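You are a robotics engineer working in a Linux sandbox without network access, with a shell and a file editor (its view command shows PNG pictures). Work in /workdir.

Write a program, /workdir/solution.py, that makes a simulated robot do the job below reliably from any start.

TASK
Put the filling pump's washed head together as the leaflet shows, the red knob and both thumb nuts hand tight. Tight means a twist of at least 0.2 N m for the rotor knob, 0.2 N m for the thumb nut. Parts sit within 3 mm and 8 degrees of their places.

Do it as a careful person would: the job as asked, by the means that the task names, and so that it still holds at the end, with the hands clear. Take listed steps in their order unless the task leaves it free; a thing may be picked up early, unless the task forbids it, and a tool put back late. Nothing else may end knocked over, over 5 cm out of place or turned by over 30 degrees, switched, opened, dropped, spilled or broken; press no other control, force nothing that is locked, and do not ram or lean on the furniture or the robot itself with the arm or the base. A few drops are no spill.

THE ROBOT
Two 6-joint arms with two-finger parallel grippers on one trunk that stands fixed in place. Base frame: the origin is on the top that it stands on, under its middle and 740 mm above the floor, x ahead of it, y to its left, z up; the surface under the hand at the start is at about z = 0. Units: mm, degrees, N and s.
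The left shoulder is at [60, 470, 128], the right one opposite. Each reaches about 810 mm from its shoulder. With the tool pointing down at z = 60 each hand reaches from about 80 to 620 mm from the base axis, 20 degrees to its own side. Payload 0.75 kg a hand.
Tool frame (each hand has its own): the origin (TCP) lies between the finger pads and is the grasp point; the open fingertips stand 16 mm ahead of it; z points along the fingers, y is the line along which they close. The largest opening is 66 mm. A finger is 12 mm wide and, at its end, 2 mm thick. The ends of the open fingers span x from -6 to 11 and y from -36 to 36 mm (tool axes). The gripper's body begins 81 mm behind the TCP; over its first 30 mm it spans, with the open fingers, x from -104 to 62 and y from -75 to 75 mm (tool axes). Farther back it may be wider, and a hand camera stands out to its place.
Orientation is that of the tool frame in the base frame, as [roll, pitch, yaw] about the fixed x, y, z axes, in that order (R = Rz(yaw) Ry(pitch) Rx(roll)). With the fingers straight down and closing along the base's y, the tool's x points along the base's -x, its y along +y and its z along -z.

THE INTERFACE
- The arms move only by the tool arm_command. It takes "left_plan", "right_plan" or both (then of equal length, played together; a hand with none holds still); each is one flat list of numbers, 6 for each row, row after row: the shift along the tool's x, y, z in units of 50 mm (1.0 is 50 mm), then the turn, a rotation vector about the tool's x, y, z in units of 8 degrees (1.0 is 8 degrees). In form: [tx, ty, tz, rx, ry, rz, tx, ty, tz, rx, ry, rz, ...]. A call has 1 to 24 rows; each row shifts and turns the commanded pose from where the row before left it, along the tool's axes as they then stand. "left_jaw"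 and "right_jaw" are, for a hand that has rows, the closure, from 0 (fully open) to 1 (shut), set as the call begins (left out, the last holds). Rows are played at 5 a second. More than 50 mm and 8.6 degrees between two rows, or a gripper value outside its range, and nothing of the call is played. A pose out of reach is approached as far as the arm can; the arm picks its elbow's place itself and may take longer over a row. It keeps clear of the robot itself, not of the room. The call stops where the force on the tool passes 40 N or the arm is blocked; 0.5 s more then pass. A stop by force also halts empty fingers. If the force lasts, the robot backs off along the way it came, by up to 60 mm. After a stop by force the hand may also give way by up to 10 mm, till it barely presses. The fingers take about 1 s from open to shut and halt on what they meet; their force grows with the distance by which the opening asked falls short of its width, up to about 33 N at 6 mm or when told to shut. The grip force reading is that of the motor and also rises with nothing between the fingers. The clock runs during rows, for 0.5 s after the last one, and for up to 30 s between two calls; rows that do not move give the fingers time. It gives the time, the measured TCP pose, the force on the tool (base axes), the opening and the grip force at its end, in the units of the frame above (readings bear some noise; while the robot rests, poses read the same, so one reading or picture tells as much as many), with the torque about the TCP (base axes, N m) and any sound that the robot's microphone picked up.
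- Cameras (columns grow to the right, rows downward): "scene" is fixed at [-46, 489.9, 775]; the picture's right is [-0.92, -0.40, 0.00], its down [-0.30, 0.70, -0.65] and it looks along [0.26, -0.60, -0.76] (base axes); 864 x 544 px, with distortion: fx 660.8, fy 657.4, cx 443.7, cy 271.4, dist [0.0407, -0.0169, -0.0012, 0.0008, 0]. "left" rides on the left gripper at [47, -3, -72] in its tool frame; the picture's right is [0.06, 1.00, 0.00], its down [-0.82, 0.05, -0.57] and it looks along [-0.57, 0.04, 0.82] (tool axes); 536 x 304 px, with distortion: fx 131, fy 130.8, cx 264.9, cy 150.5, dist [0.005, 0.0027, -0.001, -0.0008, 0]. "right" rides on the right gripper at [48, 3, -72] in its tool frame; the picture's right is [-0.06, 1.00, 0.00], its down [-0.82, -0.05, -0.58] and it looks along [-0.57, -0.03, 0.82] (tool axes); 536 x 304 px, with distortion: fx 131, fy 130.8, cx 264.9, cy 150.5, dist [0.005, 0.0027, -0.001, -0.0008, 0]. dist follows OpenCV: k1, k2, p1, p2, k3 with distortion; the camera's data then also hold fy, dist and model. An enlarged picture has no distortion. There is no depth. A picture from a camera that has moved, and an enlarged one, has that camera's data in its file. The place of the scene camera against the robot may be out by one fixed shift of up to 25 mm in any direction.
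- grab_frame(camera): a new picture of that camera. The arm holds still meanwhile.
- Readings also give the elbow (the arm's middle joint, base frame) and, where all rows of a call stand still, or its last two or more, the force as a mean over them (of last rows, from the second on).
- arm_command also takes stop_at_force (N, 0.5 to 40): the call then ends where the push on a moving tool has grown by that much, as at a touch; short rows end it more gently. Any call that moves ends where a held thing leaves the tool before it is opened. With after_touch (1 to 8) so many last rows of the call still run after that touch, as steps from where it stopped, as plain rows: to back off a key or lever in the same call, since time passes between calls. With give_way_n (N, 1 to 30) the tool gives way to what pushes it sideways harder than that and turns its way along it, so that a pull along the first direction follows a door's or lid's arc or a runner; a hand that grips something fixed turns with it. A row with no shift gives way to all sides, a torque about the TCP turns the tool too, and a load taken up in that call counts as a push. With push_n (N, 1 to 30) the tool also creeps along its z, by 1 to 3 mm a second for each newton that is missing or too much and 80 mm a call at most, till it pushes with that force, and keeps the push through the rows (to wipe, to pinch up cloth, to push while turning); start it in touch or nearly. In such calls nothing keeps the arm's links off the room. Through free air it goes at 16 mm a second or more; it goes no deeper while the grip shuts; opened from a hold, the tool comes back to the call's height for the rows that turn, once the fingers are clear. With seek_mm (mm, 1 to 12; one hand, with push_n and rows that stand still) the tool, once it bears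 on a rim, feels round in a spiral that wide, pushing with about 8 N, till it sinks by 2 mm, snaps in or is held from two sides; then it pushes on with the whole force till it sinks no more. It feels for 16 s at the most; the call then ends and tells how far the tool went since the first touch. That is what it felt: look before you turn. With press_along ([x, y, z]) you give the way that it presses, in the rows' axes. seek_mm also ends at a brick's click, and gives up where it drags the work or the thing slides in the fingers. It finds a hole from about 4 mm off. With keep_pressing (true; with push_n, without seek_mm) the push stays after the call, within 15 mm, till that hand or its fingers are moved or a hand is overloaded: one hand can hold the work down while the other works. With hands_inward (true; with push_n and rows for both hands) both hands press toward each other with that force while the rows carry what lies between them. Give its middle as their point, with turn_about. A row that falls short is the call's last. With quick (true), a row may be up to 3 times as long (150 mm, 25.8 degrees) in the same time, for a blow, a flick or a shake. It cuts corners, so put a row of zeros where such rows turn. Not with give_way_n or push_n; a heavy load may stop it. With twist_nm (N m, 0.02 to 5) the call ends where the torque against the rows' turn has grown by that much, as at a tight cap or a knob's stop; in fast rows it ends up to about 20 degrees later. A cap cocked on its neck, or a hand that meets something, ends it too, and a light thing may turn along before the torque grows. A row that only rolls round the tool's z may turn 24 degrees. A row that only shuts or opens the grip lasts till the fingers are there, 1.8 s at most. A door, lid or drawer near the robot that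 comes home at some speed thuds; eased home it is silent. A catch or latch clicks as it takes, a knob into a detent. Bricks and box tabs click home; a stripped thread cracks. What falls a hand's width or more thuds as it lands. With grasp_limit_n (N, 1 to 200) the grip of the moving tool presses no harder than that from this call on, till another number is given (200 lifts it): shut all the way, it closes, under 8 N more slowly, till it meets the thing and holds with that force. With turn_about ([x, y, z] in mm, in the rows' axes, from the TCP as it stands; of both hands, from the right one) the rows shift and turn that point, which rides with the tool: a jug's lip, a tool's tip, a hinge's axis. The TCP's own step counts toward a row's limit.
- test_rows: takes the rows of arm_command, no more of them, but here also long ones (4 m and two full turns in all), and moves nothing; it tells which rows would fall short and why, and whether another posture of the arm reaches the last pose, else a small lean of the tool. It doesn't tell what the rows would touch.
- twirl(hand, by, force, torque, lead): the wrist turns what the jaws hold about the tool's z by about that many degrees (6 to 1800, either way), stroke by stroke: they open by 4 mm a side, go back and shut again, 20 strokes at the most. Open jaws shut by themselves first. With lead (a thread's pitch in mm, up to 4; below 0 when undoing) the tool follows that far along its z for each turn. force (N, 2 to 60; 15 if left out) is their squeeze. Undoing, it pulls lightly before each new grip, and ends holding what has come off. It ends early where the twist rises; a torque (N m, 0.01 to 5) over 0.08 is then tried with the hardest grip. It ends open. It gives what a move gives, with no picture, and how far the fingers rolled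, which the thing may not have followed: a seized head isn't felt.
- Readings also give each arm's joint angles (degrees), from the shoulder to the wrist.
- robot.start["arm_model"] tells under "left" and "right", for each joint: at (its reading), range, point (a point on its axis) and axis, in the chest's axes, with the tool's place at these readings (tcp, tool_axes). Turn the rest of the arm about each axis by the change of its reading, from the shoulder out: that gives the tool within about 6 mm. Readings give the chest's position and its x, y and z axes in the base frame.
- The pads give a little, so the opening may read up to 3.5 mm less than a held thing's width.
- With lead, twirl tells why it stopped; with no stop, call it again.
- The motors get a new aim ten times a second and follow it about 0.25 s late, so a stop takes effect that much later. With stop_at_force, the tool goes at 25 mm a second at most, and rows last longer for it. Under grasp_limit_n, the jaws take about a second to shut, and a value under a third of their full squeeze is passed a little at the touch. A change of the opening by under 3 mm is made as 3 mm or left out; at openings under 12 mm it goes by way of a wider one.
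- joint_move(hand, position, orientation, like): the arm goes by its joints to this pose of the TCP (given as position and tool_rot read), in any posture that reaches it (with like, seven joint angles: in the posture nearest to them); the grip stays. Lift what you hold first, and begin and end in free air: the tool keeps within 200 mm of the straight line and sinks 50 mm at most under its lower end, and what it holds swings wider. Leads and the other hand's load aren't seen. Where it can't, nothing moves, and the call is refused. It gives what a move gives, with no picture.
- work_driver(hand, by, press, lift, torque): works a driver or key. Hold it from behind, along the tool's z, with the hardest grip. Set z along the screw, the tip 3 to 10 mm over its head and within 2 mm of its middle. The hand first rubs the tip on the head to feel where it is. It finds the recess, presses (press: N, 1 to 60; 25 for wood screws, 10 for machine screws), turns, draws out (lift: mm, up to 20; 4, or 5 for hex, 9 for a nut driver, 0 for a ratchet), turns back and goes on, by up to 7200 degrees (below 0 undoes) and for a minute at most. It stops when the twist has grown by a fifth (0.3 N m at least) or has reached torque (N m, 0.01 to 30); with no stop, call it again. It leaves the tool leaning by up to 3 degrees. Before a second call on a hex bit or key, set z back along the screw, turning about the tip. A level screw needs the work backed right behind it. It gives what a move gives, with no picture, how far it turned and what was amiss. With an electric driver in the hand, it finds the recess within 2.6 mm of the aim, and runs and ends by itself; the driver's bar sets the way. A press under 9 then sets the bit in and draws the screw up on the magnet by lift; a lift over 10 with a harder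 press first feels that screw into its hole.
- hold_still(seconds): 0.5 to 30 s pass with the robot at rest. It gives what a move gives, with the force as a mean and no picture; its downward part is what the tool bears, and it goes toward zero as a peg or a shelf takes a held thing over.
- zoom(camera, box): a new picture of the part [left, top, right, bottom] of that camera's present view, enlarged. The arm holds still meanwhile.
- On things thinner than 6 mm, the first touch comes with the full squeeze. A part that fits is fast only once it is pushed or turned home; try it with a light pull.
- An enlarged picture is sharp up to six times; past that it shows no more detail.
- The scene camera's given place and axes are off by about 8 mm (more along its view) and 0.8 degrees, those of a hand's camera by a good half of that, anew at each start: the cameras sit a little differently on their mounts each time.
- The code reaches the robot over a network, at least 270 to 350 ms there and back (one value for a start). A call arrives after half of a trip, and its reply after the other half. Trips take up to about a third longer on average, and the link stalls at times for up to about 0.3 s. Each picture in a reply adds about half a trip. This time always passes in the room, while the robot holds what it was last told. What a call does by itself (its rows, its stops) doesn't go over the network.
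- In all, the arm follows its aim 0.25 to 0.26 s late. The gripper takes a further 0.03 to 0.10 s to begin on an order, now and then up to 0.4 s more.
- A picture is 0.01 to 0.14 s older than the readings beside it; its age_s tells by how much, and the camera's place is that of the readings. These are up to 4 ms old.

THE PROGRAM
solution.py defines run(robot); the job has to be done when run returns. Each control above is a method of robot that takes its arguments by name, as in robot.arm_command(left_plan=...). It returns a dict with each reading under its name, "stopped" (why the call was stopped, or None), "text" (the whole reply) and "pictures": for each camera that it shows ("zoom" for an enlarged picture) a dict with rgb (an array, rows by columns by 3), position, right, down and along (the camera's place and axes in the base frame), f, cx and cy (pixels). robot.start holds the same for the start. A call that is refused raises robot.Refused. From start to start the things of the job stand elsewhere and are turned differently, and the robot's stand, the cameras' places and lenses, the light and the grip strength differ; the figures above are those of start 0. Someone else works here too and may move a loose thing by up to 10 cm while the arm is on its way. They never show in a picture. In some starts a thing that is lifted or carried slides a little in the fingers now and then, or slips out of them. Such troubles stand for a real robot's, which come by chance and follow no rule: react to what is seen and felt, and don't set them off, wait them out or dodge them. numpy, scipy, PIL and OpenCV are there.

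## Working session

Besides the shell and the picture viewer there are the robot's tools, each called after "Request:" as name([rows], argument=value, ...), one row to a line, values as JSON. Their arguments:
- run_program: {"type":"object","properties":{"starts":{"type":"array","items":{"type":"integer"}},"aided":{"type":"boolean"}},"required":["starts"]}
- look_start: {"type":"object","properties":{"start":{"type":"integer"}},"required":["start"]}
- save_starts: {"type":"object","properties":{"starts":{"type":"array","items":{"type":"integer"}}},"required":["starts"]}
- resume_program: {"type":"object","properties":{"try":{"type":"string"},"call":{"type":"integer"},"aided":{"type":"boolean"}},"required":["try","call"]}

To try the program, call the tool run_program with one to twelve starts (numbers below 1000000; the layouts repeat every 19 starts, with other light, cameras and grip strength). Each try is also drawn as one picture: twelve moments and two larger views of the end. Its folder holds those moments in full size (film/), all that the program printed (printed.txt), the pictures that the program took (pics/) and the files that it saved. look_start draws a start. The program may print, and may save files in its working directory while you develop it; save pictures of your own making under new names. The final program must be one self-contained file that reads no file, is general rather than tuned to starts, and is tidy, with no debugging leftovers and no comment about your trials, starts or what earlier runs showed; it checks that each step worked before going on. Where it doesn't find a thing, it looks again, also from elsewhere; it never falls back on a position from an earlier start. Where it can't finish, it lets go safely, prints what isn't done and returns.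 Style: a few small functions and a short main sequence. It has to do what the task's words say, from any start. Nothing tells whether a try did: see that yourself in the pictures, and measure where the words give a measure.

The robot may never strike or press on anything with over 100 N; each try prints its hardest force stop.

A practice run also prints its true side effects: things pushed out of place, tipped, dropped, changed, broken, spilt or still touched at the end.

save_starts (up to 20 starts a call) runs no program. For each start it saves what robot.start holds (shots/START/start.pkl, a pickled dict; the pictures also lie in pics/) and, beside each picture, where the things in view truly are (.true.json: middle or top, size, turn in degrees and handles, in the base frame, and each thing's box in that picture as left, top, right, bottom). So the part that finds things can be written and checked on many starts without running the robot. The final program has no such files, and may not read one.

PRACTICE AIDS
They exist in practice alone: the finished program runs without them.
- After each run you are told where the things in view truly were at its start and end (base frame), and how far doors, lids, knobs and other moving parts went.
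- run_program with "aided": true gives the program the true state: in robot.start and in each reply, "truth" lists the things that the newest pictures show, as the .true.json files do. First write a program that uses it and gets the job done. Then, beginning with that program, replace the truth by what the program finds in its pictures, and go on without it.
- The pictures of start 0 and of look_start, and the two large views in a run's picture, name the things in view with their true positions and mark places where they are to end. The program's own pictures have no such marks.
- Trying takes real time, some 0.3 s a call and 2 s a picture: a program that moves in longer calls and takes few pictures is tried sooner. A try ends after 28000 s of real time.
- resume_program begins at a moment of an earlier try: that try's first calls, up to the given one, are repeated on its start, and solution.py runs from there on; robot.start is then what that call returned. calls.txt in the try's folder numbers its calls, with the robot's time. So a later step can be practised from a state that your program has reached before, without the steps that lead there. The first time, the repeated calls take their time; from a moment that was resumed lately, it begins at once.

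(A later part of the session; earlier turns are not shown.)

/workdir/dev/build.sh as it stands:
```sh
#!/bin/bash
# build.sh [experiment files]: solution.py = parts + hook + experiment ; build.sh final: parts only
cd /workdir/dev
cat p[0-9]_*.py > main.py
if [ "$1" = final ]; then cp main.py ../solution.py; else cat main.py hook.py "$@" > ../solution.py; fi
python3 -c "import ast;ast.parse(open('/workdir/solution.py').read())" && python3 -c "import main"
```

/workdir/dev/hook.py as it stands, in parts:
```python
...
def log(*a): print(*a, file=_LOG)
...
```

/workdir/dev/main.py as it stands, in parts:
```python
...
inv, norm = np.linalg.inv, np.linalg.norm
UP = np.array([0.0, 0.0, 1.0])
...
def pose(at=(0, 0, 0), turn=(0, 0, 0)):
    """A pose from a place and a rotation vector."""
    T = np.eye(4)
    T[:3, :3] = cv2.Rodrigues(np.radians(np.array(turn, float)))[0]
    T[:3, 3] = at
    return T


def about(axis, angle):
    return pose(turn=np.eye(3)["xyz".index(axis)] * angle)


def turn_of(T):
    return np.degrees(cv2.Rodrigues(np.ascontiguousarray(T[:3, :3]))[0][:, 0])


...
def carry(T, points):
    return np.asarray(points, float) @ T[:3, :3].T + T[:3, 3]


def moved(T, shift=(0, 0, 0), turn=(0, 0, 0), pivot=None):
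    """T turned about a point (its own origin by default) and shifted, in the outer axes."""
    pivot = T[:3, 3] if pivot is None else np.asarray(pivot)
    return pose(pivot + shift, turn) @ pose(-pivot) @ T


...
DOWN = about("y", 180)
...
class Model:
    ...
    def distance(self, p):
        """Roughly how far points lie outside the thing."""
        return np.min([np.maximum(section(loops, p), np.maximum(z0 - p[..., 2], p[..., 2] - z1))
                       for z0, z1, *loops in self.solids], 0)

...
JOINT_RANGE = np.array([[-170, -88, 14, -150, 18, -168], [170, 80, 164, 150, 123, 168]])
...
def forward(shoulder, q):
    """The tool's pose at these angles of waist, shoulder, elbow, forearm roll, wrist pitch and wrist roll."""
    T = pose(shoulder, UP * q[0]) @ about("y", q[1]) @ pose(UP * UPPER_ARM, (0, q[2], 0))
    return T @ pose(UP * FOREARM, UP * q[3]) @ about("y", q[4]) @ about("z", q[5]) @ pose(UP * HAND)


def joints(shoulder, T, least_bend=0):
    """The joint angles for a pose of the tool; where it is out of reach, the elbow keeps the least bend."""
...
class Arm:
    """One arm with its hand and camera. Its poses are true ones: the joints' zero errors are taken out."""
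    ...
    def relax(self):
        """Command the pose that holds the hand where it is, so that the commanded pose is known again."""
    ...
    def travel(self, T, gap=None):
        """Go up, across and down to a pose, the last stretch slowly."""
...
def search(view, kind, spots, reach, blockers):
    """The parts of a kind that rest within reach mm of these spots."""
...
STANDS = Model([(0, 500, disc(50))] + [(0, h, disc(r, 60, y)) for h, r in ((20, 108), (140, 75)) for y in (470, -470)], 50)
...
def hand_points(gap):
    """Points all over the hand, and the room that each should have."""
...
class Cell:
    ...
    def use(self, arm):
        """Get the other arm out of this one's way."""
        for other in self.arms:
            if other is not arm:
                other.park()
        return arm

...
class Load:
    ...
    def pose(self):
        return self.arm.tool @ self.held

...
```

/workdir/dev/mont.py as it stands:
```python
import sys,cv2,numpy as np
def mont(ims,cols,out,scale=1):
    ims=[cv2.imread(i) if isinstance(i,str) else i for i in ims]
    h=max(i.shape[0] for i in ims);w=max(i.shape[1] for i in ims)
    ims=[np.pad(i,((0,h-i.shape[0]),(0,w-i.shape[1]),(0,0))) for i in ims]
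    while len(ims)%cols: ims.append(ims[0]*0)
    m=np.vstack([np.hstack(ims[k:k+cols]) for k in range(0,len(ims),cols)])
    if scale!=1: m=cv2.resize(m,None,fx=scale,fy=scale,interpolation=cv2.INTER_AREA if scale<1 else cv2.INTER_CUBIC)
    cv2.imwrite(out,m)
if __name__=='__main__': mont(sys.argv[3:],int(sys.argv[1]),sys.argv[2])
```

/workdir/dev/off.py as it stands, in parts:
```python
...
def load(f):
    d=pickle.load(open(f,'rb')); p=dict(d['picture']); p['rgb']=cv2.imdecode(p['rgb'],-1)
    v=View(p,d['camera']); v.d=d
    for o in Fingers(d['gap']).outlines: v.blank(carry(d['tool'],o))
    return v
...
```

```bash
cd /workdir; cat > dev/key.sh <<'E'
#!/bin/bash
# key.sh TRY FROM_CHECKPOINT N : key lines of a log
awk -v c="CHECKPOINT $2 " 'index($0,c)==1{p=1} p' /workdir/runs/$1/log.txt | grep -v '^  #' | cut -c1-150 | head -${3:-40}
E
chmod +x dev/key.sh; grep -n -m3 -B6 'fell short' runs/021_start20/log.txt | cut -c1-520 | head -24; echo; grep -n -m2 -B8 'fell short' runs/021_start28/log.txt | cut -c1-520 | head -20
```

```text
175-  FITTED roller 273.2
176-CHECKPOINT 2 call 136 t 273.2
177-===== roller 273.2
178-  plan left 20 7.6 [220.7 103.4  62.6]
179-  #137 278.5  L=13 L_jaw=0.59 | [118.0, 356.5, 78.3] F [0.6, -1.7, 4.2] M [0.23, 0.17, 0.05] g 27.0 0.1  left hand out of reach, approached as far as the arm can: row 13 (row 13: the arm would meet the robot's body; short by 15.0 mm and 0.0 degrees)
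180-  #138 279.6 joint hand=left position=[118.90280838725118, 353.8845483651826, 79.81931312657085] orientation=[176.83941918429758, -20.106364816145824, 119.5112476658128] like=[65.4, -21.0, 0.0, 144.3, -1.6, 77.6, 4.9] | [117.9, 356.6, 78.0] F [-0.2, -0.4, -1.0] M [0.07, -0.05, -0.03] g 27.0 0.1  
181:  TROUBLE the left arm fell short
--
194-    pump left [ 0.3  0.  -0. ] 0.3 z -0.0
195-    v44 ROLLER 0.23 at [162.   39.7  89.8] tilt 16.6 yaw 98.1
196-  CHECK roller None
197-  plan left 20 7.6 [220.3 103.9  62.6]
198-  #151 300.1  L=15 L_jaw=0.59 | [118.2, 356.4, 69.9] F [-0.1, -1.1, 4.3] M [0.19, 0.06, 0.06] g 27.0 0.0  left hand out of reach, approached as far as the arm can: row 15 (row 15: the arm would meet the robot's body; short by 4.0 mm and 0.0 degrees)
199-  #152 301.2 joint hand=left position=[119.40570280814681, 353.36839263434655, 71.98233288233715] orientation=[176.76491218625333, -19.816097612445816, 119.07435048102585] like=[65.5, -20.0, 0.0, 145.3, -1.7, 75.3, 4.7] | [118.2, 356.5, 69.2] F [-0.8, 0.8, -5.0] M [-0.21, -0.18, -0.03] g 27.0 0.1  
200:  TROUBLE the left arm fell short
--
218-  #166 322.8  L=2 L_jaw=0.59 | [118.7, 356.3, 56.1] F [1.3, -1.3, 5.1] M [0.26, 0.1, -0.05] g 27.0 0.0  
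219-    v49 ROLLER 0.70 at [110.4 364.6   9.9] tilt 0.4 yaw -0.0
220-  plan left 20 6.4 [220.5 103.5  62.6]
221-  pick [110.4 364.6   9.9] 0 truth ([111.0, 366.0, 10.0], 0, -24.0)
222-  #168 325.1  L=2 L_jaw=0.59 | [118.4, 356.7, 54.1] F [0.3, -1.7, 5.0] M [0.25, 0.1, 0.0] g 27.0 0.0  left hand out of reach, approached as far as the arm can: row 1 (row 1: the arm would meet the robot's body; short by 8.0 mm and 1.0 degrees)
223-  #169 326.2 joint hand=left position=[119.81533224612156, 353.211197655136, 56.11129632741125] orientation=[176.89192744742414, -19.360719108156857, 119.07967290661874] like=[65.3, -17.7, 0.0, 147.2, -1.8, 70.9, 4.7] | [118.5, 356.6, 53.6] F [-0.4, 2.0, -1.3] M [-0.01, 0.0, -0.08] g 27.0 0.1  
224:  TROUBLE the left arm fell short

231-    pump left [-0.   0.3 -0. ] 0.1 z 0.0
232-    v52 ROLLER 0.77 at [170.3 -20.6  87.1] tilt 0.3 yaw -88.7
233-  CHECK roller (array([-0.2,  0.4,  1.6]), np.float64(0.77), np.float64(0.3))
234-  FITTED roller 299.1
235-CHECKPOINT 4 call 170 t 299.1
236-===== roller 299.1
237-  plan left 50 11.2 [226.1  17.1  62.7]
238-  #171 303.6  L=20 L_jaw=0.59 | [76.4, 67.2, 194.7] F [-0.9, -13.6, 0.7] M [-0.26, 0.12, -0.04] g 26.8 0.1  left hand out of reach, approached as far as the arm can: row 9 (row 9: the arm would meet the robot's body; short by 8.0 mm and 3.0 degrees)
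239:  TROUBLE the left arm fell short
--
258-    v57 ROLLER 0.32 at [ 56.4 159.2  13.8] tilt 70.4 yaw 90.7
259-  TROUBLE the roller isn't where it was
260-  #187 336.4 joint hand=right position=[304.7967940145768, -402.93925355820863, 205.79415196449193] orientation=[-178.03648737535354, 0.7203109707792281, 179.53588510385032] like=[17.0, -19.4, 0.0, 115.0, -2.1, 85.3, 17.5] | [302.7, -404.0, 202.0] F [-2.5, -0.4, -2.3] M [0.1, -0.03, -0.02] g 66.1 0.1  
261-  #188 337.5 joint hand=left position=[36.383373425427564, 166.17564727620737, 55.548997142183964] orientation=[179.09565593298365, -39.0510195243978, -6.836586618384427] like=[117.4, 9.1, 0.0, 125.3, -40.0, 67.7, -47.3] | [39.0, 171.0, 50.2] F [1.9, 2.6, -0.7] M [0.15, -0.15, 0.13] g 26.8 0.0  
262-  #189 338.9  L=2 grasp_limit_n=200 L_jaw=0.47 | [38.2, 170.8, 49.9] F [1.2, 3.7, -2.7] M [0.06, -0.24, 0.05] g 34.9 0.0  
263-  #190 340.4  L=3 | [37.1, 169.6, 91.9] F [0.4, -0.7, -6.4] M [-0.16, 0.11, -0.18] g 34.9 0.1  
264-  #191 343.2  L=23 | [50.0, 110.2, 190.9] F [1.9, 9.3, -2.4] M [0.21, -0.13, 0.05] g 34.9 0.1  left hand out of reach, approached as far as the arm can: row 10 (row 10: the arm would meet the robot's body; short by 6.0 mm and 4.0 degrees)
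265-  #192 344.3 joint hand=left position=[49.417359611226026, 108.84215565071149, 198.50742959709746] orientation=[161.062765481936, -15.918873795367897, 44.977183189376966] like=[104.8, 2.3, 0.0, 97.9, -24.4, 85.4, -30.1] | [49.8, 109.9, 190.9] F [-0.9, 1.1, -0.9] M [-0.16, 0.03, -0.03] g 34.9 0.1  
266:  TROUBLE the left arm fell short
```

```bash
cd /workdir; grep -n -m1 -B22 'no steady' runs/021_start24/log.txt | cut -c1-170; echo; grep -n -m1 -B24 "isn't on its thread" runs/021_start26/log.txt | cut -c1-200
```

```text
344-  #259 483.0  R=12 | [301.6, -395.1, 204.0] F [0.0, 0.7, -0.6] M [0.11, -0.27, -0.01] g 34.9 0.0  
345-  #260 486.4  L=13 L_jaw=0.0 | [163.4, 21.8, 202.4] F [-1.7, 6.4, -2.6] M [0.11, 0.03, 0.02] g 65.9 0.1  
346-  plan left 60 15.0 [167.6   3.2  62.5]
347-  #262 494.5  L=24 L_jaw=0.59 | [109.1, 84.8, 194.7] F [4.4, -14.4, 0.8] M [-0.14, -0.16, 0.04] g 26.9 0.0  
348-  #263 496.6  L=6 L_jaw=0.59 | [105.7, 87.6, 58.8] F [-0.3, -2.3, 3.9] M [0.19, 0.16, -0.03] g 26.9 0.1  
349-  #264 497.6  L=1 L_jaw=0.59 | [105.0, 89.5, 46.4] F [0.4, -2.8, 3.0] M [0.24, -0.01, -0.14] g 26.9 0.0  
350-    v72 ROLLER 0.62 at [97.9 90.3  7.7] tilt 91.0 yaw 65.1
351-  plan left 80 12.2 [244.7 307.9   8.5]
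352-  #266 505.8  L=24 L_jaw=0.59 | [106.2, 88.8, 196.7] F [2.3, -13.6, 3.8] M [0.27, 0.21, -0.05] g 26.9 0.0  
353-  #267 508.4  L=8 L_jaw=0.59 | [104.8, 87.9, 57.4] F [-0.4, -1.2, 3.6] M [0.21, -0.06, -0.06] g 26.9 0.1  
354-  #268 509.5  L=1 L_jaw=0.59 | [105.4, 89.5, 43.2] F [0.6, -2.4, 3.6] M [0.25, -0.05, -0.06] g 26.9 0.0  
355-    v73 ROLLER 0.69 at [97.9 90.4  8.8] tilt 89.6 yaw 65.0
356-  plan left 60 14.0 [167.6   3.2  62.5]
357-  #270 516.9  L=24 L_jaw=0.59 | [104.1, 90.1, 194.6] F [-3.1, 11.2, -3.5] M [-0.23, -0.21, 0.1] g 26.9 0.0  
358-  #271 519.4  L=8 L_jaw=0.59 | [106.9, 89.2, 58.7] F [0.1, -1.4, 4.2] M [0.18, 0.17, -0.01] g 26.9 0.0  
359-  #272 520.5  L=1 L_jaw=0.59 | [104.9, 90.1, 45.2] F [2.2, -1.6, 4.0] M [0.27, 0.0, -0.12] g 26.9 0.0  
360-    v74 ROLLER 0.62 at [97.6 90.2  7.8] tilt 91.1 yaw 65.1
361-  plan left 70 24.8 [281.6   3.7  62.2]
362-  #274 526.1  L=16 L_jaw=0.59 | [92.6, 93.8, 60.4] F [0.3, -1.7, 4.5] M [0.15, -0.02, 0.12] g 26.9 0.0  
363-  #275 527.3  L=1 L_jaw=0.59 | [89.7, 94.6, 48.8] F [0.6, -1.2, 4.6] M [0.23, -0.03, 0.15] g 26.9 0.0  
364-    v75 ROLLER 0.78 at [98.5 90.4  8.4] tilt 87.9 yaw 65.8
365-  plan left 60 12.7 [167.6   3.2  62.5]
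366:  TROUBLE no steady way to grip the roller

849-  #632 1091.7  L=1 | [225.8, -8.9, 133.7] F [2.9, -10.5, 0.4] M [0.31, 0.17, 0.36] g 23.5 21.2  
850-  #633 1092.7  L=1 | [226.6, -9.0, 133.7] F [3.7, -10.6, 1.0] M [0.36, 0.06, 0.31] g 23.7 20.6  
851-  #634 1093.8  L=1 | [227.8, -8.9, 133.6] F [-0.2, -0.1, -7.5] M [0.35, -0.06, 0.27] g 24.2 20.9  
852-  #635 1094.9  L=1 | [228.7, -9.8, 133.8] F [3.7, -11.5, -0.4] M [0.34, -0.07, 0.3] g 24.6 21.3  
853-  #636 1096.0  L=1 | [229.6, -10.6, 133.8] F [1.6, -4.7, -8.6] M [0.08, -0.09, 0.18] g 24.2 21.5  
854-  #637 1097.0  L=1 | [229.9, -11.6, 134.0] F [1.0, -2.9, -9.5] M [0.23, 0.02, 0.27] g 23.7 21.3  
855-  #638 1098.1  L=1 | [230.1, -11.7, 134.1] F [-0.3, 0.9, -11.9] M [0.06, -0.2, 0.23] g 23.0 21.0  
856-  #639 1099.1  L=1 | [230.4, -12.0, 134.1] F [0.2, 1.0, -10.9] M [-0.07, -0.18, 0.26] g 22.8 21.1  
857-  #640 1100.2  L=1 | [230.8, -12.2, 134.1] F [-0.2, 0.4, -11.2] M [0.11, -0.21, 0.42] g 22.5 21.2  
858-  TWIST 0.42 at 157
859-  #641 1101.7  L=2 grasp_limit_n=200 L_jaw=0.45 | [227.4, -10.5, 134.0] F [1.8, -3.9, -1.7] M [-0.3, -0.09, -0.02] g 35.6 0.0  
860-  #642 1102.8  L=1 | [227.9, -11.7, 137.9] F [-1.1, 1.8, -3.9] M [-0.14, -0.1, -0.03] g 35.6 0.1  
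861-  #643 1106.7  L=15 | [214.6, -14.7, 142.9] F [-5.1, 2.9, -1.1] M [0.31, 0.12, -0.06] g 34.5 0.1  
862-    v145 NUT 0.14 at [228.3   3.  126.7] tilt 11.0 yaw 0.4
863-  #645 1108.6  L=2 | [214.3, -14.3, 141.7] F [-2.9, -1.5, 10.4] M [-0.15, 0.01, 0.0] g 34.5 0.2  
864-    BIGMISS left [-11.6  -5.4   6.3]
865-  #646 1109.8  L=2 | [213.4, -13.9, 140.2] F [-3.8, -2.7, 10.7] M [-0.06, 0.05, -0.05] g 34.7 0.2  
866-    BIGMISS left [-12.5  -5.    4.8]
867-  #647 1111.1  L=2 | [213.0, -13.6, 139.2] F [-4.9, 5.4, 8.5] M [-0.41, -0.13, -0.07] g 34.7 0.1  
868-    BIGMISS left [-12.9  -4.7   3.8]
869-  #648 1112.4  L=2 | [213.0, -13.5, 138.9] F [-7.2, 9.1, 10.3] M [-0.34, -0.14, -0.07] g 34.5 0.1  
870-    BIGMISS left [-12.9  -4.6   3.5]
871-  regrip left left 1.4 off [-12.9  -4.6   3.5] ([251.0, -18.0, 120.0], 0, -83.0) elbow 54
872-  #649 1114.2  L=2 grasp_limit_n=200 L_jaw=1.0 | [220.1, -10.8, 130.7] F [-1.5, -3.4, 8.7] M [0.13, 0.14, 0.02] g 0.0 14.6  
873:  TROUBLE the thumb nut isn't on its thread
```

```bash
cd /workdir; sed -n '800,849p' runs/021_start26/log.txt | cut -c1-150; sed -n '238,258p' runs/021_start28/log.txt | cut -c1-170
```

```text
  #589 996.0  L=15 | [226.2, -9.9, 146.0] F [-2.1, 3.6, -3.6] M [-0.23, -0.07, 0.04] g 36.1 0.0  
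    v139 NUT 0.66 at [225.2  -0.4 126.5] tilt 0.6 yaw 0.0
  #591 997.7  L=1 | [226.0, -8.8, 139.8] F [0.1, -1.6, 1.7] M [-0.01, -0.11, -0.01] g 36.1 0.0  
  regrip left left 7.0 off [-0.4  0.  -1.2] ([231.0, 0.0, 126.0], 0, -13.0) elbow 53
  #592 999.8  L=2 grasp_limit_n=10 L_jaw=1.0 | [226.3, -8.4, 139.1] F [2.7, -7.7, 5.5] M [0.36, 0.13, 0.01] g 24.8 10.2  
  #593 1004.1  L=15 twist_nm=0.1 | [226.7, -8.9, 138.4] F [1.5, -6.1, 2.4] M [0.32, -0.04, 0.01] g 23.7 10.0  
  #594 1005.5  L=2 grasp_limit_n=200 L_jaw=0.45 | [225.9, -8.3, 138.6] F [-1.7, 3.7, -1.5] M [-0.22, -0.21, 0.01] g 35.6 0.0  
  #595 1006.6  L=1 | [226.8, -9.9, 144.9] F [-0.9, 4.7, -4.1] M [-0.17, -0.1, -0.02] g 35.6 0.0  
  #596 1010.5  L=15 | [226.9, -10.5, 146.5] F [-0.4, 0.1, -1.4] M [0.04, 0.07, 0.02] g 35.6 0.0  
    v140 NUT 0.62 at [225.   -0.2 125.4] tilt 0.4 yaw 0.1
  #598 1012.2  L=1 | [225.8, -8.5, 139.9] F [3.4, -9.6, 4.4] M [0.29, 0.19, 0.04] g 35.6 0.0  
  regrip left left 5.9 off [-0.4  0.1 -0. ] ([231.0, 0.0, 125.0], 0, 20.0) elbow 53
  #599 1014.3  L=2 grasp_limit_n=10 L_jaw=1.0 | [226.1, -7.8, 139.1] F [1.5, -2.4, -0.7] M [0.0, 0.03, -0.03] g 23.7 9.6  
  #600 1020.2  L=15 twist_nm=0.1 | [225.7, -8.3, 138.6] F [-2.0, 7.9, -0.5] M [-0.35, -0.06, 0.01] g 23.7 10.8  
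  #601 1021.7  L=2 grasp_limit_n=200 L_jaw=0.45 | [225.6, -7.8, 138.7] F [-2.1, 5.1, -3.0] M [-0.27, -0.14, 0.03] g 35.6 0.0  
  #602 1022.8  L=1 | [226.1, -9.5, 144.8] F [-0.6, 4.6, -5.1] M [-0.25, -0.16, -0.01] g 35.6 0.0  
  #603 1026.6  L=15 | [226.2, -10.9, 145.4] F [2.7, -10.3, 0.7] M [0.31, 0.05, 0.01] g 35.6 0.0  
    v141 NUT 0.58 at [225.   -0.5 124.5] tilt 2.2 yaw -0.2
  #605 1028.3  L=1 | [226.0, -8.1, 137.8] F [1.4, -4.5, 4.1] M [0.31, 0.0, -0.01] g 35.6 0.1  
  regrip left left 5.0 off [-0.6  0.8 -1.2] ([231.0, 0.0, 124.0], 0, 63.0) elbow 54
  #606 1030.4  L=2 grasp_limit_n=10 L_jaw=1.0 | [226.2, -7.7, 136.1] F [-5.3, 11.4, 0.2] M [-0.32, -0.24, -0.04] g 23.7 9.9  
  #607 1036.7  L=15 twist_nm=0.1 | [225.5, -8.1, 135.3] F [-2.8, 7.2, -0.4] M [-0.33, -0.05, 0.03] g 23.7 9.6  
  #608 1038.1  L=2 grasp_limit_n=200 L_jaw=0.45 | [225.5, -8.1, 135.3] F [-0.2, 0.6, 0.3] M [0.1, 0.04, 0.01] g 35.6 0.0  
  #609 1039.2  L=1 | [226.3, -9.3, 138.9] F [0.2, 0.8, -4.3] M [-0.11, 0.07, -0.03] g 35.6 0.1  
  #610 1043.1  L=15 | [226.6, -10.9, 143.5] F [3.3, -9.9, 1.8] M [0.26, 0.01, 0.02] g 35.6 0.0  
    v142 NUT 0.62 at [225.3  -0.5 123.2] tilt 0.5 yaw 0.0
  #612 1044.8  L=1 | [226.5, -8.9, 140.1] F [5.4, -18.1, 3.7] M [0.26, 0.21, 0.06] g 35.6 0.0  
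  #613 1045.9  L=1 | [226.6, -8.6, 138.9] F [1.4, -1.9, 3.6] M [0.19, 0.19, 0.03] g 35.6 0.1  
  regrip left left 3.7 off [0.  0.3 1.2] ([231.0, 0.0, 123.0], 0, 109.0) elbow 53
  #614 1047.8  L=2 grasp_limit_n=10 L_jaw=1.0 | [226.1, -8.5, 137.3] F [-2.4, 4.7, 2.8] M [-0.27, 0.06, -0.02] g 23.7 9.6  
  #615 1053.6  L=15 twist_nm=0.1 | [226.0, -8.8, 136.0] F [3.2, -8.0, 8.6] M [0.26, 0.21, 0.07] g 23.7 9.8  
  #616 1055.1  L=2 grasp_limit_n=200 L_jaw=0.45 | [225.9, -8.8, 133.5] F [1.9, -5.9, 3.4] M [0.18, 0.02, 0.03] g 35.6 0.0  
  #617 1056.2  L=1 | [226.7, -10.1, 139.7] F [-1.2, 5.0, -4.2] M [-0.24, -0.12, -0.02] g 35.6 0.1  
  #618 1060.1  L=15 | [226.6, -10.9, 140.8] F [0.4, -1.4, -2.0] M [0.02, 0.03, 0.01] g 35.6 0.0  
    v143 NUT 0.65 at [225.1  -0.8 122.2] tilt 0.6 yaw -0.0
  #620 1061.7  L=1 | [226.1, -9.4, 135.1] F [3.7, -12.7, 3.1] M [0.31, 0.06, 0.03] g 35.6 0.0  
  regrip left left 2.7 off [-0.3 -0.2 -1.5] ([231.0, 0.0, 122.0], 0, 153.0) elbow 54
  #621 1063.6  L=2 grasp_limit_n=10 L_jaw=1.0 | [226.3, -9.2, 134.9] F [4.1, -11.8, 3.0] M [0.26, 0.26, -0.02] g 23.7 9.7  
  #622 1069.8  L=15 twist_nm=0.1 | [226.7, -9.3, 134.1] F [3.1, -6.7, 0.3] M [0.16, 0.14, 0.01] g 23.7 9.8  
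  #623 1071.3  L=2 grasp_limit_n=200 L_jaw=0.45 | [226.0, -7.8, 134.1] F [-1.8, 6.0, -3.5] M [-0.28, -0.13, -0.01] g 35.6 0.1  
  #624 1072.4  L=1 | [226.4, -8.8, 138.0] F [-1.2, 3.0, -5.4] M [-0.09, 0.04, 0.01] g 35.6 0.1  
  #625 1076.2  L=15 | [226.7, -10.0, 141.1] F [-2.0, 2.3, -3.8] M [-0.24, -0.22, -0.04] g 35.6 0.1  
    v144 NUT 0.64 at [224.9  -0.5 120.9] tilt 0.6 yaw 0.1
  #627 1077.9  L=1 | [226.2, -8.7, 135.1] F [1.8, -4.8, 3.9] M [0.22, 0.19, 0.03] g 35.6 0.0  
  regrip left left 1.4 off [ 0.1  0.2 -0.2] ([231.0, 0.0, 121.0], 0, -162.0) elbow 54
  #628 1079.4  L=2 grasp_limit_n=200 L_jaw=1.0 | [226.2, -8.6, 134.7] F [-2.0, 7.6, -0.1] M [-0.32, -0.16, 0.0] g 23.2 21.0  
  #629 1085.1  L=24 twist_nm=0.2 | [226.1, -9.4, 134.1] F [-1.5, 3.0, 0.2] M [-0.22, -0.08, 0.07] g 23.2 21.0  
  #630 1089.5  L=16 twist_nm=0.2 | [225.6, -9.0, 133.6] F [-3.2, 10.7, -6.6] M [-0.31, -0.13, -0.16] g 23.2 20.8 STOP stopped in row 16 (left hand): t
  #631 1090.6 joint hand=left position=[226.27900297274152, -10.798732397529735, 148.23952584502922] orientation=[176.58482503015165, -2.4723514906179
  #632 1091.7  L=1 | [225.8, -8.9, 133.7] F [2.9, -10.5, 0.4] M [0.31, 0.17, 0.36] g 23.5 21.2  
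  #171 303.6  L=20 L_jaw=0.59 | [76.4, 67.2, 194.7] F [-0.9, -13.6, 0.7] M [-0.26, 0.12, -0.04] g 26.8 0.1  left hand out of reach, approached as far as the arm can: row 
  TROUBLE the left arm fell short
  #172 305.0 joint hand=right position=[302.317092258304, -404.41620969296923, 204.58532319475518] orientation=[-177.81566433704745, 0.5778461670365579, 179.1097601248325
  #173 309.9  L=19 | [305.0, 404.4, 205.9] F [1.3, -1.1, 0.5] M [0.04, -0.24, 0.01] g 26.8 0.1  
  #174 314.2  R=17 | [149.9, -65.6, 193.5] F [0.4, 1.5, 5.0] M [-0.17, 0.14, 0.01] g 66.1 0.0  
  #175 315.2  R=1 | [148.4, -65.3, 181.1] F [-0.1, 1.8, 4.2] M [-0.28, -0.03, 0.0] g 66.1 0.1  
    v53 Group 0.62 at [170.8 -38.8  93.3] tilt 0.2 yaw -88.0
    pump right [-0.5  0.5  0. ] 0.6 z 0.0
    v54 ROLLER 0.26 at [157.6 -37.9  85.9] tilt 1.6 yaw -88.0
  #178 319.6  R=12 | [149.9, -65.0, 189.7] F [1.5, 7.2, 4.2] M [-0.25, -0.03, 0.03] g 66.1 0.1  
  #179 320.7  R=1 | [149.7, -65.4, 181.0] F [0.4, 4.4, 5.0] M [-0.31, -0.01, 0.02] g 66.1 0.0  
    v55 Group 0.49 at [170.3 -38.2  93.3] tilt 0.2 yaw -87.9
    pump right [-0.6 -0.5  0. ] 0.2 z 0.0
    v56 ROLLER 0.34 at [158.  -38.9  82.4] tilt 3.4 yaw -87.9
  CHECK roller None
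  plan left 50 11.2 [225.3  18.9  62.7]
  #182 326.0  R=13 | [303.3, -403.2, 202.1] F [3.7, 1.5, -0.3] M [0.2, -0.24, -0.01] g 66.1 0.2  
  #183 331.6  L=24 L_jaw=0.59 | [59.6, 178.0, 202.0] F [4.4, 7.5, -3.8] M [-0.11, 0.26, -0.12] g 26.8 0.0  
  #184 333.5  L=5 L_jaw=0.59 | [40.1, 175.7, 61.2] F [-1.3, -1.7, 4.5] M [0.13, -0.06, 0.15] g 26.8 0.1  
  #185 334.8  L=2 L_jaw=0.59 | [38.7, 170.8, 50.5] F [-1.3, -0.6, 4.7] M [0.13, -0.07, 0.18] g 26.8 0.2  
    v57 ROLLER 0.32 at [ 56.4 159.2  13.8] tilt 70.4 yaw 90.7
```

```bash
cd /workdir
cat > dev/e10.py <<'E'
def experiment(robot):
    rng = np.random.default_rng(len(str(robot.start['left_position'])) + int(robot.start['left_position'][0] * 10))
    arm = Arm(robot, 'left'); arm.relax(); r = robot._r
    arm.travel(pose((220, 260, 200)) @ DOWN, 30)
    out = []
    for n in range(700):
        if n % 2:
            a, d = np.radians(rng.uniform(-110, 0)), rng.uniform(85, 210); p = (60 + d * np.cos(a), 470 + d * np.sin(a))
        else:
            a, d = np.radians(rng.uniform(-40, 130)), rng.uniform(70, 200); p = (d * np.cos(a), d * np.sin(a))
        for _ in range(100):
            b = rng.uniform(0, 6.28); T = pose((*p, rng.uniform(10, 40)), rng.uniform(0, 55) * np.array([np.cos(b), np.sin(b), 0])) @ about('z', rng.uniform(0, 360)) @ DOWN
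            q = joints(arm.shoulder, T); qh = joints(arm.shoulder, moved(T, UP * (200 - T[2, 3])))
            if np.minimum(q - JOINT_RANGE[0], JOINT_RANGE[1] - q).min() > 2 and abs(q[3]) < 100: break
        else: continue
        qh = np.clip(qh, *JOINT_RANGE)
        qs = list(np.linspace(arm.aim, qh, 11)) + list(np.linspace(qh, q, 13)[1:])
        path = np.array([forward(arm.shoulder, x) for x in qs])
        rows = np.array([np.r_[S[:3, 3] / 50, turn_of(S) / 8] for S in inv(path[:-1]) @ path[1:]])
        try: rep = r.test_rows(left_plan=rows.ravel().tolist())
        except r.Refused as e: log('refused', e); continue
        if n < 14: log({k: v for k, v in rep.items()})
        out.append((np.array(qs), rep['text']))
    _pk.dump(out, open('tests.pkl', 'wb'))
E
dev/build.sh dev/e10.py; python3 - <<'E'
import json
for s in range(19):
    T=json.load(open(f'/workdir/shots/{s}/pics/000_scene.true.json'))['things']
    print(s,[(t['name'][:10],t['centre'],t['size'],t['yaw']) for t in T if t['name'] not in ('pump rotor','pump roller','rotor disc','rotor knob','tube track','pump cover','thumb nut','rotor parts board','filling pump')], 'maxx',max(t['centre'][0] for t in T if t['name'] in ('pump rotor','pump roller','rotor disc','rotor knob','tube track','pump cover','thumb nut')), 'minx',min(t['centre'][0] for t in T))
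E
```

```text
cat: dev/e10.py: No such file or directory
Traceback (most recent call last):
  File "<stdin>", line 4, in <module>
KeyError: 'size'
```

Request:
run_program(starts=[1,9])

```text
start 1: the program ran to its end; ended at 426 s after 255 calls; force stops 0; side effects: none; picture: runs/022_start1/film.png
truly, at the start (base frame, mm): filling pump middle [171.0, 41.0, 62.0], turned 98.0 degrees; pump rotor middle [280.0, 310.0, 26.0], turned -78.0 degrees; pump roller middle [111.0, 366.0, 10.0], turned -24.0 degrees; pump roller middle [172.0, 262.0, 16.0], turned 81.0 degrees; pump roller middle [98.0, 272.0, 8.0], turned 106.0 degrees; pump roller middle [173.0, 350.0, 16.0], turned 96.0 degrees; rotor disc middle [263.0, 205.0, 11.0], turned 179.0 degrees; tube track middle [304.0, -165.0, 29.0], turned -90.0 degrees; pump cover middle [190.0, -138.0, 19.0], turned -74.0 degrees; rotor knob middle [217.0, 325.0, 16.0], turned -90.0 degrees; thumb nut middle [217.0, 265.0, 13.0], turned -90.0 degrees; thumb nut middle [124.0, 319.0, 13.0], turned 176.0 degrees; green t-shirt middle [481.0, -394.0, 46.0], its own corners (two of the hem, then the upper outer ends) [[383.0, -351.0, 2.0], [415.0, -370.0, 1.0], [385.0, -434.0, 30.0], [385.0, -419.0, 4.0]], the middle of its top edge [540.0, -415.0, 79.0], 12% lying open; rotor parts board middle [225.0, 265.0, 8.0], turned -90.0 degrees; teal t-shirt middle [493.0, 477.0, 44.0], its own corners (two of the hem, then the upper outer ends) [[587.0, 486.0, 4.0], [483.0, 458.0, 2.0], [574.0, 606.0, 12.0], [562.0, 418.0, 1.0]], the middle of its top edge [383.0, 510.0, 5.0], 12% lying open; track parts board middle [235.0, -165.0, 3.0], turned -90.0 degrees
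truly, at the end (base frame, mm): filling pump middle [171.0, 41.0, 62.0], turned 98.0 degrees; pump rotor middle [171.0, 41.0, 84.0], turned 8.0 degrees; pump roller middle [111.0, 366.0, 10.0], turned -24.0 degrees; pump roller middle [172.0, 262.0, 16.0], turned 81.0 degrees; pump roller middle [168.0, 59.0, 86.0], turned 31.0 degrees; pump roller middle [172.0, 350.0, 16.0], turned 96.0 degrees; rotor disc middle [263.0, 205.0, 11.0], turned 179.0 degrees; tube track middle [304.0, -165.0, 29.0], turned -90.0 degrees; pump cover middle [190.0, -138.0, 19.0], turned -74.0 degrees; rotor knob middle [217.0, 325.0, 16.0], turned -90.0 degrees; thumb nut middle [217.0, 265.0, 13.0], turned -90.0 degrees; thumb nut middle [124.0, 319.0, 13.0], turned 176.0 degrees; green t-shirt middle [481.0, -394.0, 46.0], its own corners (two of the hem, then the upper outer ends) [[383.0, -351.0, 2.0], [415.0, -370.0, 1.0], [385.0, -434.0, 30.0], [385.0, -419.0, 4.0]], the middle of its top edge [540.0, -415.0, 79.0], 12% lying open; rotor parts board middle [225.0, 265.0, 8.0], turned -90.0 degrees; teal t-shirt middle [493.0, 477.0, 44.0], its own corners (two of the hem, then the upper outer ends) [[587.0, 486.0, 4.0], [483.0, 458.0, 2.0], [574.0, 606.0, 12.0], [562.0, 418.0, 1.0]], the middle of its top edge [383.0, 510.0, 5.0], 12% lying open; track parts board middle [235.0, -165.0, 3.0], turned -90.0 degrees
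trying again: the left arm fell short
trying again: the left arm fell short
trying again: the left arm fell short
trying again: the left arm fell short
trying again: the left arm fell short
trying again: the left arm fell short
trying again: the left arm fell short
trying again: the left arm fell short
the roller couldn't be fitted; not done: roller, roller, roller, disc, knob, track, cover, thumb nut, thumb nut

start 9: the program ran to its end; ended at 1052 s after 644 calls; force stops 0; side effects: none; picture: runs/022_start9/film.png
truly, at the start (base frame, mm): filling pump middle [171.0, -37.0, 62.0], turned -89.0 degrees; pump rotor middle [265.0, 258.0, 26.0], turned 32.0 degrees; pump roller middle [138.0, 259.0, 16.0], turned -115.0 degrees; pump roller middle [177.0, 175.0, 16.0], turned 169.0 degrees; pump roller middle [278.0, 121.0, 16.0], turned 67.0 degrees; pump roller middle [50.0, 174.0, 8.0], turned 85.0 degrees; rotor disc middle [197.0, 102.0, 11.0], turned 91.0 degrees; tube track middle [308.0, -327.0, 29.0], turned 14.0 degrees; pump cover middle [117.0, -287.0, 19.0], turned -68.0 degrees; rotor knob middle [75.0, 216.0, 16.0], turned 32.0 degrees; thumb nut middle [248.0, 182.0, 13.0], turned -91.0 degrees; thumb nut middle [80.0, 134.0, 13.0], turned 93.0 degrees; green t-shirt middle [431.0, -494.0, 46.0], its own corners (two of the hem, then the upper outer ends) [[333.0, -451.0, 2.0], [365.0, -470.0, 1.0], [335.0, -534.0, 30.0], [335.0, -519.0, 4.0]], the middle of its top edge [490.0, -515.0, 79.0], 12% lying open; teal t-shirt middle [443.0, 377.0, 44.0], its own corners (two of the hem, then the upper outer ends) [[537.0, 386.0, 4.0], [433.0, 358.0, 2.0], [524.0, 506.0, 12.0], [512.0, 318.0, 1.0]], the middle of its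 top edge [333.0, 410.0, 5.0], 12% lying open; rotor parts board middle [175.0, 165.0, 8.0], turned -90.0 degrees; track parts board middle [185.0, -265.0, 3.0], turned -90.0 degrees
truly, at the end (base frame, mm): filling pump middle [171.0, -37.0, 62.0], turned -89.0 degrees; pump rotor middle [170.0, -38.0, 84.0], turned 91.0 degrees; pump roller middle [170.0, -20.0, 86.0], turned -129.0 degrees; pump roller middle [171.0, -56.0, 86.0], turned 76.0 degrees; pump roller middle [189.0, -37.0, 86.0], turned 143.0 degrees; pump roller middle [152.0, -38.0, 86.0], turned 69.0 degrees; rotor disc middle [170.0, -37.0, 101.0], turned -89.0 degrees; tube track middle [199.0, -37.0, 85.0], turned -89.0 degrees; pump cover middle [176.0, -37.0, 120.0], turned -89.0 degrees; rotor knob middle [171.0, -37.0, 116.0], turned -50.0 degrees; thumb nut middle [178.0, -87.0, 120.0], turned 64.0 degrees; thumb nut middle [175.0, 13.0, 120.0], turned -19.0 degrees; teal t-shirt middle [443.0, 377.0, 44.0], its own corners (two of the hem, then the upper outer ends) [[537.0, 386.0, 4.0], [433.0, 358.0, 2.0], [524.0, 506.0, 12.0], [512.0, 318.0, 1.0]], the middle of its top edge [333.0, 410.0, 5.0], 12% lying open; green t-shirt middle [431.0, -494.0, 46.0], its own corners (two of the hem, then the upper outer ends) [[333.0, -451.0, 2.0], [365.0, -470.0, 1.0], [335.0, -534.0, 30.0], [335.0, -519.0, 4.0]], the middle of its top edge [490.0, -515.0, 79.0], 12% lying open; track parts board middle [185.0, -265.0, 3.0], turned -90.0 degrees; rotor parts board middle [175.0, 165.0, 8.0], turned -90.0 degrees
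```

```bash
cd /workdir; cat dev/build.sh; dev/build.sh e10.py && grep -c 'def experiment' solution.py; python3 - <<'E'
import json
P=('pump rotor','pump roller','rotor disc','rotor knob','tube track','pump cover','thumb nut')
for s in range(19):
    T=json.load(open(f'/workdir/shots/{s}/pics/000_scene.true.json'))['things']
    print(s,[(t['name'][:7],[int(c) for c in t['centre'][:2]]) for t in T if t['name'] not in P and 'board' not in t['name']], 'x',min(t['centre'][0] for t in T),max(t['centre'][0] for t in T if t['name'] in P), 'y',min(t['centre'][1] for t in T if t['name'] in P),max(t['centre'][1] for t in T if t['name'] in P))
E
```

```text
#!/bin/bash
# build.sh [experiment files]: solution.py = parts + hook + experiment ; build.sh final: parts only
cd /workdir/dev
cat p[0-9]_*.py > main.py
if [ "$1" = final ]; then cp main.py ../solution.py; else cat main.py hook.py "$@" > ../solution.py; fi
python3 -c "import ast;ast.parse(open('/workdir/solution.py').read())" && python3 -c "import main"
1
0 [('filling', [224, -56]), ('filling', [521, -120]), ('teal t-', [493, 378])] x 100.0 340.0 y -282.0 269.0
1 [('filling', [171, 41]), ('green t', [481, -394]), ('teal t-', [493, 477])] x 98.0 304.0 y -165.0 366.0
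2 [('filling', [221, -60]), ('teal t-', [493, 377]), ('green t', [481, -494])] x 108.0 323.0 y -323.0 290.0
3 [('filling', [230, -52]), ('filling', [496, 24]), ('teal t-', [493, 377])] x 127.0 335.0 y -361.0 255.0
4 [('filling', [225, -50]), ('filling', [518, -13]), ('teal t-', [493, 377])] x 112.0 349.0 y -281.0 262.0
5 [('filling', [225, -50]), ('teal t-', [493, 377]), ('filling', [492, -118])] x 99.0 329.0 y -267.0 257.0
6 [('filling', [225, 0]), ('teal t-', [493, 427]), ('green t', [481, -444])] x 93.0 327.0 y -204.0 320.0
7 [('filling', [225, -50]), ('filling', [513, -87]), ('teal t-', [493, 378])] x 113.0 340.0 y -287.0 230.0
8 [('filling', [340, 4]), ('teal t-', [593, 427]), ('green t', [581, -444])] x 221.0 404.0 y -258.0 291.0
9 [('filling', [171, -37]), ('green t', [431, -494]), ('teal t-', [443, 377])] x 50.0 308.0 y -327.0 259.0
10 [('filling', [275, -50]), ('filling', [556, 23]), ('teal t-', [543, 378])] x 171.0 375.0 y -293.0 278.0
11 [('filling', [225, -50]), ('filling', [497, -27]), ('teal t-', [493, 377])] x 102.0 321.0 y -265.0 244.0
12 [('filling', [224, -51]), ('filling', [499, -73]), ('teal t-', [493, 377])] x 108.0 329.0 y -279.0 285.0
13 [('filling', [198, -44]), ('teal t-', [443, 377]), ('green t', [431, -494])] x 73.0 292.0 y -292.0 279.0
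14 [('filling', [226, -55]), ('teal t-', [493, 377]), ('green t', [481, -494])] x 106.0 341.0 y -265.0 277.0
15 [('filling', [189, -55]), ('teal t-', [493, 377]), ('green t', [481, -494])] x 115.0 334.0 y -281.0 278.0
16 [('filling', [228, -45]), ('teal t-', [493, 377]), ('green t', [481, -494])] x 115.0 321.0 y -327.0 279.0
17 [('filling', [352, -51]), ('filling', [592, -47]), ('teal t-', [593, 377])] x 205.0 398.0 y -317.0 270.0
18 [('filling', [183, 2]), ('teal t-', [493, 427]), ('green t', [481, -444]), ('filling', [501, 48])] x 125.0 304.0 y -288.0 332.0
```

Request:
run_program(starts=[3])

```text
start 3: the program ran to its end; ended at 220 s after 702 calls; force stops 0; side effects: none; picture: runs/023_start3/film.png
truly, at the start (base frame, mm): filling pump middle [230.0, -52.0, 62.0], turned -94.0 degrees; pump rotor middle [273.0, 255.0, 26.0], turned 83.0 degrees; pump roller middle [135.0, 247.0, 16.0], turned -14.0 degrees; pump roller middle [199.0, 226.0, 16.0], turned 123.0 degrees; pump roller middle [165.0, 142.0, 16.0], turned -90.0 degrees; pump roller middle [127.0, 138.0, 16.0], turned -169.0 degrees; rotor disc middle [335.0, 153.0, 10.0], turned -113.0 degrees; tube track middle [298.0, -361.0, 29.0], turned -60.0 degrees; pump cover middle [162.0, -218.0, 19.0], turned -4.0 degrees; rotor knob middle [159.0, 79.0, 16.0], turned 140.0 degrees; thumb nut middle [217.0, 165.0, 13.0], turned -90.0 degrees; thumb nut middle [214.0, 93.0, 13.0], turned 85.0 degrees; filling pump leaflet middle [496.0, 24.0, 133.0], turned -92.0 degrees; rotor parts board middle [225.0, 165.0, 8.0], turned -90.0 degrees; teal t-shirt middle [493.0, 377.0, 44.0], its own corners (two of the hem, then the upper outer ends) [[587.0, 386.0, 4.0], [483.0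, 358.0, 2.0], [574.0, 506.0, 12.0], [562.0, 318.0, 1.0]], the middle of its top edge [383.0, 410.0, 5.0], 12% lying open; track parts board middle [235.0, -265.0, 3.0], turned -90.0 degrees
truly, at the end (base frame, mm): filling pump middle [230.0, -52.0, 62.0], turned -94.0 degrees; pump rotor middle [273.0, 255.0, 26.0], turned 83.0 degrees; pump roller middle [135.0, 247.0, 16.0], turned -14.0 degrees; pump roller middle [199.0, 226.0, 16.0], turned 123.0 degrees; pump roller middle [165.0, 142.0, 16.0], turned -90.0 degrees; pump roller middle [127.0, 138.0, 16.0], turned -169.0 degrees; rotor disc middle [335.0, 153.0, 10.0], turned -113.0 degrees; tube track middle [298.0, -361.0, 29.0], turned -60.0 degrees; pump cover middle [162.0, -218.0, 19.0], turned -4.0 degrees; rotor knob middle [159.0, 79.0, 16.0], turned 140.0 degrees; thumb nut middle [217.0, 165.0, 13.0], turned -90.0 degrees; thumb nut middle [214.0, 93.0, 13.0], turned 85.0 degrees; rotor parts board middle [225.0, 165.0, 8.0], turned -90.0 degrees; filling pump leaflet middle [496.0, 24.0, 133.0], turned -92.0 degrees; teal t-shirt middle [493.0, 377.0, 44.0], its own corners (two of the hem, then the upper outer ends) [[587.0, 386.0, 4.0], [483.0, 358.0, 2.0], [574.0, 506.0, 12.0], [562.0, 318.0, 1.0]], the middle of its top edge [383.0, 410.0, 5.0], 12% lying open; track parts board middle [235.0, -265.0, 3.0], turned -90.0 degrees
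```

```bash
cd /workdir; grep -v '^  #' runs/023_start3/log.txt | cut -c1-420 | head -15; python3 - <<'E'
import pickle,re,collections
o=pickle.load(open('/workdir/runs/023_start3/tests.pkl','rb'))
print(len(o)); print(collections.Counter(re.sub(r'[\d.]+','N',t)[:130] for q,t in o).most_common(8))
E
```

```text
{'stopped': None, 'text': "left hand would fall short: row 21, 22 (row 21: the arm would meet the robot's body; short by 4.0 mm and 1.0 degrees; no clear posture reaches the last pose from here; it does with the tool turned by [-9.0, 12.0, 2.0] degrees about the base axes)", 'left hand would fall short': "row 21, 22 (row 21: the arm would meet the robot's body; short by 4.0 mm and 1.0 degrees; no clear posture reache
{'stopped': None, 'text': "left hand would fall short: row 19, 20, 21, 22 (row 19: the arm would meet the robot's body; short by 9.0 mm and 0.0 degrees; no clear posture reaches the last pose from here)", 'left hand would fall short': "row 19, 20, 21, 22 (row 19: the arm would meet the robot's body; short by 9.0 mm and 0.0 degrees; no clear posture reaches the last pose from here)", 'pictures': {}}
{'stopped': None, 'text': 'every row is in reach', 'every row is in reach': '', 'pictures': {}}
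{'stopped': None, 'text': 'every row is in reach', 'every row is in reach': '', 'pictures': {}}
{'stopped': None, 'text': 'every row is in reach', 'every row is in reach': '', 'pictures': {}}
{'stopped': None, 'text': 'every row is in reach', 'every row is in reach': '', 'pictures': {}}
{'stopped': None, 'text': 'every row is in reach', 'every row is in reach': '', 'pictures': {}}
{'stopped': None, 'text': "left hand would fall short: row 17, 18, 19, 20, 21, 22 (row 17: the arm would meet the robot's body; short by 9.0 mm and 0.0 degrees; no clear posture reaches the last pose from here)", 'left hand would fall short': "row 17, 18, 19, 20, 21, 22 (row 17: the arm would meet the robot's body; short by 9.0 mm and 0.0 degrees; no clear posture reaches the last pose from here)", 'pictures': {}}
{'stopped': None, 'text': "left hand would fall short: row 10, 11, 12, 13, 14, 15, 16, 17, 18, 19, 20, 21, 22 (row 10: the arm would meet the robot's body; short by 10.0 mm and 2.0 degrees; no clear posture reaches the last pose from here; it does with the tool turned by [-2.0, 30.0, 1.0] degrees about the base axes)", 'left hand would fall short': "row 10, 11, 12, 13, 14, 15, 16, 17, 18, 19, 20, 21, 22 (row 10: the 
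{'stopped': None, 'text': 'every row is in reach', 'every row is in reach': '', 'pictures': {}}
{'stopped': None, 'text': 'every row is in reach', 'every row is in reach': '', 'pictures': {}}
{'stopped': None, 'text': 'every row is in reach', 'every row is in reach': '', 'pictures': {}}
{'stopped': None, 'text': "left hand would fall short: row 21, 22 (row 21: the arm would meet the robot's body; short by 12.0 mm and 0.0 degrees; no clear posture reaches the last pose from here; it does with the tool turned by [11.0, 10.0, 3.0] degrees about the base axes)", 'left hand would fall short': "row 21, 22 (row 21: the arm would meet the robot's body; short by 12.0 mm and 0.0 degrees; no clear posture reac
{'stopped': None, 'text': "left hand would fall short: row 20, 21, 22 (row 20: the arm would meet the robot's body; short by 12.0 mm and 0.0 degrees; no clear posture reaches the last pose from here)", 'left hand would fall short': "row 20, 21, 22 (row 20: the arm would meet the robot's body; short by 12.0 mm and 0.0 degrees; no clear posture reaches the last pose from here)", 'pictures': {}}
real 396 cpu 4
700
[('every row is in reach', 374), ("left hand would fall short: row N, N, N, N, N, N (row N: the arm would meet the robot's body; short by N mm and N degrees; no clea", 59), ("left hand would fall short: row N, N, N, N, N (row N: the arm would meet the robot's body; short by N mm and N degrees; no clear p", 41), ("left hand would fall short: row N, N (row N: the arm would meet the robot's body; short by N mm and N degrees; no clear posture re", 34), ("left hand would fall short: row N, N, N (row N: the arm would meet the robot's body; short by N mm and N degrees; no clear posture", 34), ("left hand would fall short: row N, N, N, N (row N: the arm would meet the robot's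 body; short by N mm and N degrees; no clear post", 26), ("left hand would fall short: row N (row N: the arm would meet the robot's body; short by N mm and N degrees; no clear posture reach", 25), ("left hand would fall short: row N, N, N, N, N, N, N, N, N, N, N, N, N (row N: the arm would meet the robot's body; short by N mm a", 18)]
```

```bash
cd /workdir/dev; cat > t9.py <<'E'
from off import *
import re
o=pickle.load(open('/workdir/runs/023_start3/tests.pkl','rb')); SH=np.array([60,470,128])
Q=[];Y=[];K=[]
for n,(qs,t) in enumerate(o):
    m=re.search(r'short: row ([\d, ]+) \(',t); bad=[int(x) for x in m.group(1).split(',')] if m else []
    if m and 'body' not in t: continue
    last=bad[0] if bad else 23
    for i in range(max(1,last-4) if bad else 19,min(last+1,23)): Q.append(qs[i]); Y.append(i==last); K.append(n%2)
Q=np.array(Q);Y=np.array(Y);K=np.array(K); T=np.array([forward(SH,q) for q in Q])
pickle.dump((Q,Y,K,T),open('/tmp/coll.pkl','wb'))
pts,room=hand_points(30)
d=np.array([STANDS.distance(carry(X,pts)).min() for X in T])
for k in (0,1):
    print(k,'bad',np.percentile(d[Y&(K==k)],[0,10,25,50,75,90,100]),'good',np.percentile(d[~Y&(K==k)],[0,1,5,10,25,50]))
import matplotlib; matplotlib.use('Agg'); import matplotlib.pyplot as P
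f,a=P.subplots(2,3,figsize=(15,9))
for k in (0,1):
    c=np.array([[0,0],[60,470]][k]); s=K==k
    for j,p in enumerate([(0,0,-100),(0,0,-200),(55,0,-75)]):
        W=np.array([carry(X,p) for X in T[s]]); r=norm(W[:,:2]-c,axis=1)
        a[k,j].scatter(r[~Y[s]],W[~Y[s],2],s=4,c='g'); a[k,j].scatter(r[Y[s]],W[Y[s],2],s=6,c='r'); a[k,j].set_title(str((k,p)))
P.tight_layout(); P.savefig('/tmp/c.png',dpi=70)
E
python3 t9.py
```

```text
0 bad [-49.2 -46.4 -44.3 -39.2 -28.9 -13.5  25.4] good [-49.8 -47.8 -44.5 -39.4 -20.7   5.7]
1 bad [-36.1 -16.7  -8.4  -0.3  10.2  20.1  42.1] good [-29.3 -14.2  -2.2   2.8  10.8  22.5]Traceback (most recent call last):
  File "/workdir/dev/t9.py", line 16, in <module>
    import matplotlib; matplotlib.use('Agg'); import matplotlib.pyplot as P
    ^^^^^^^^^^^^^^^^^
ModuleNotFoundError: No module named 'matplotlib'
```

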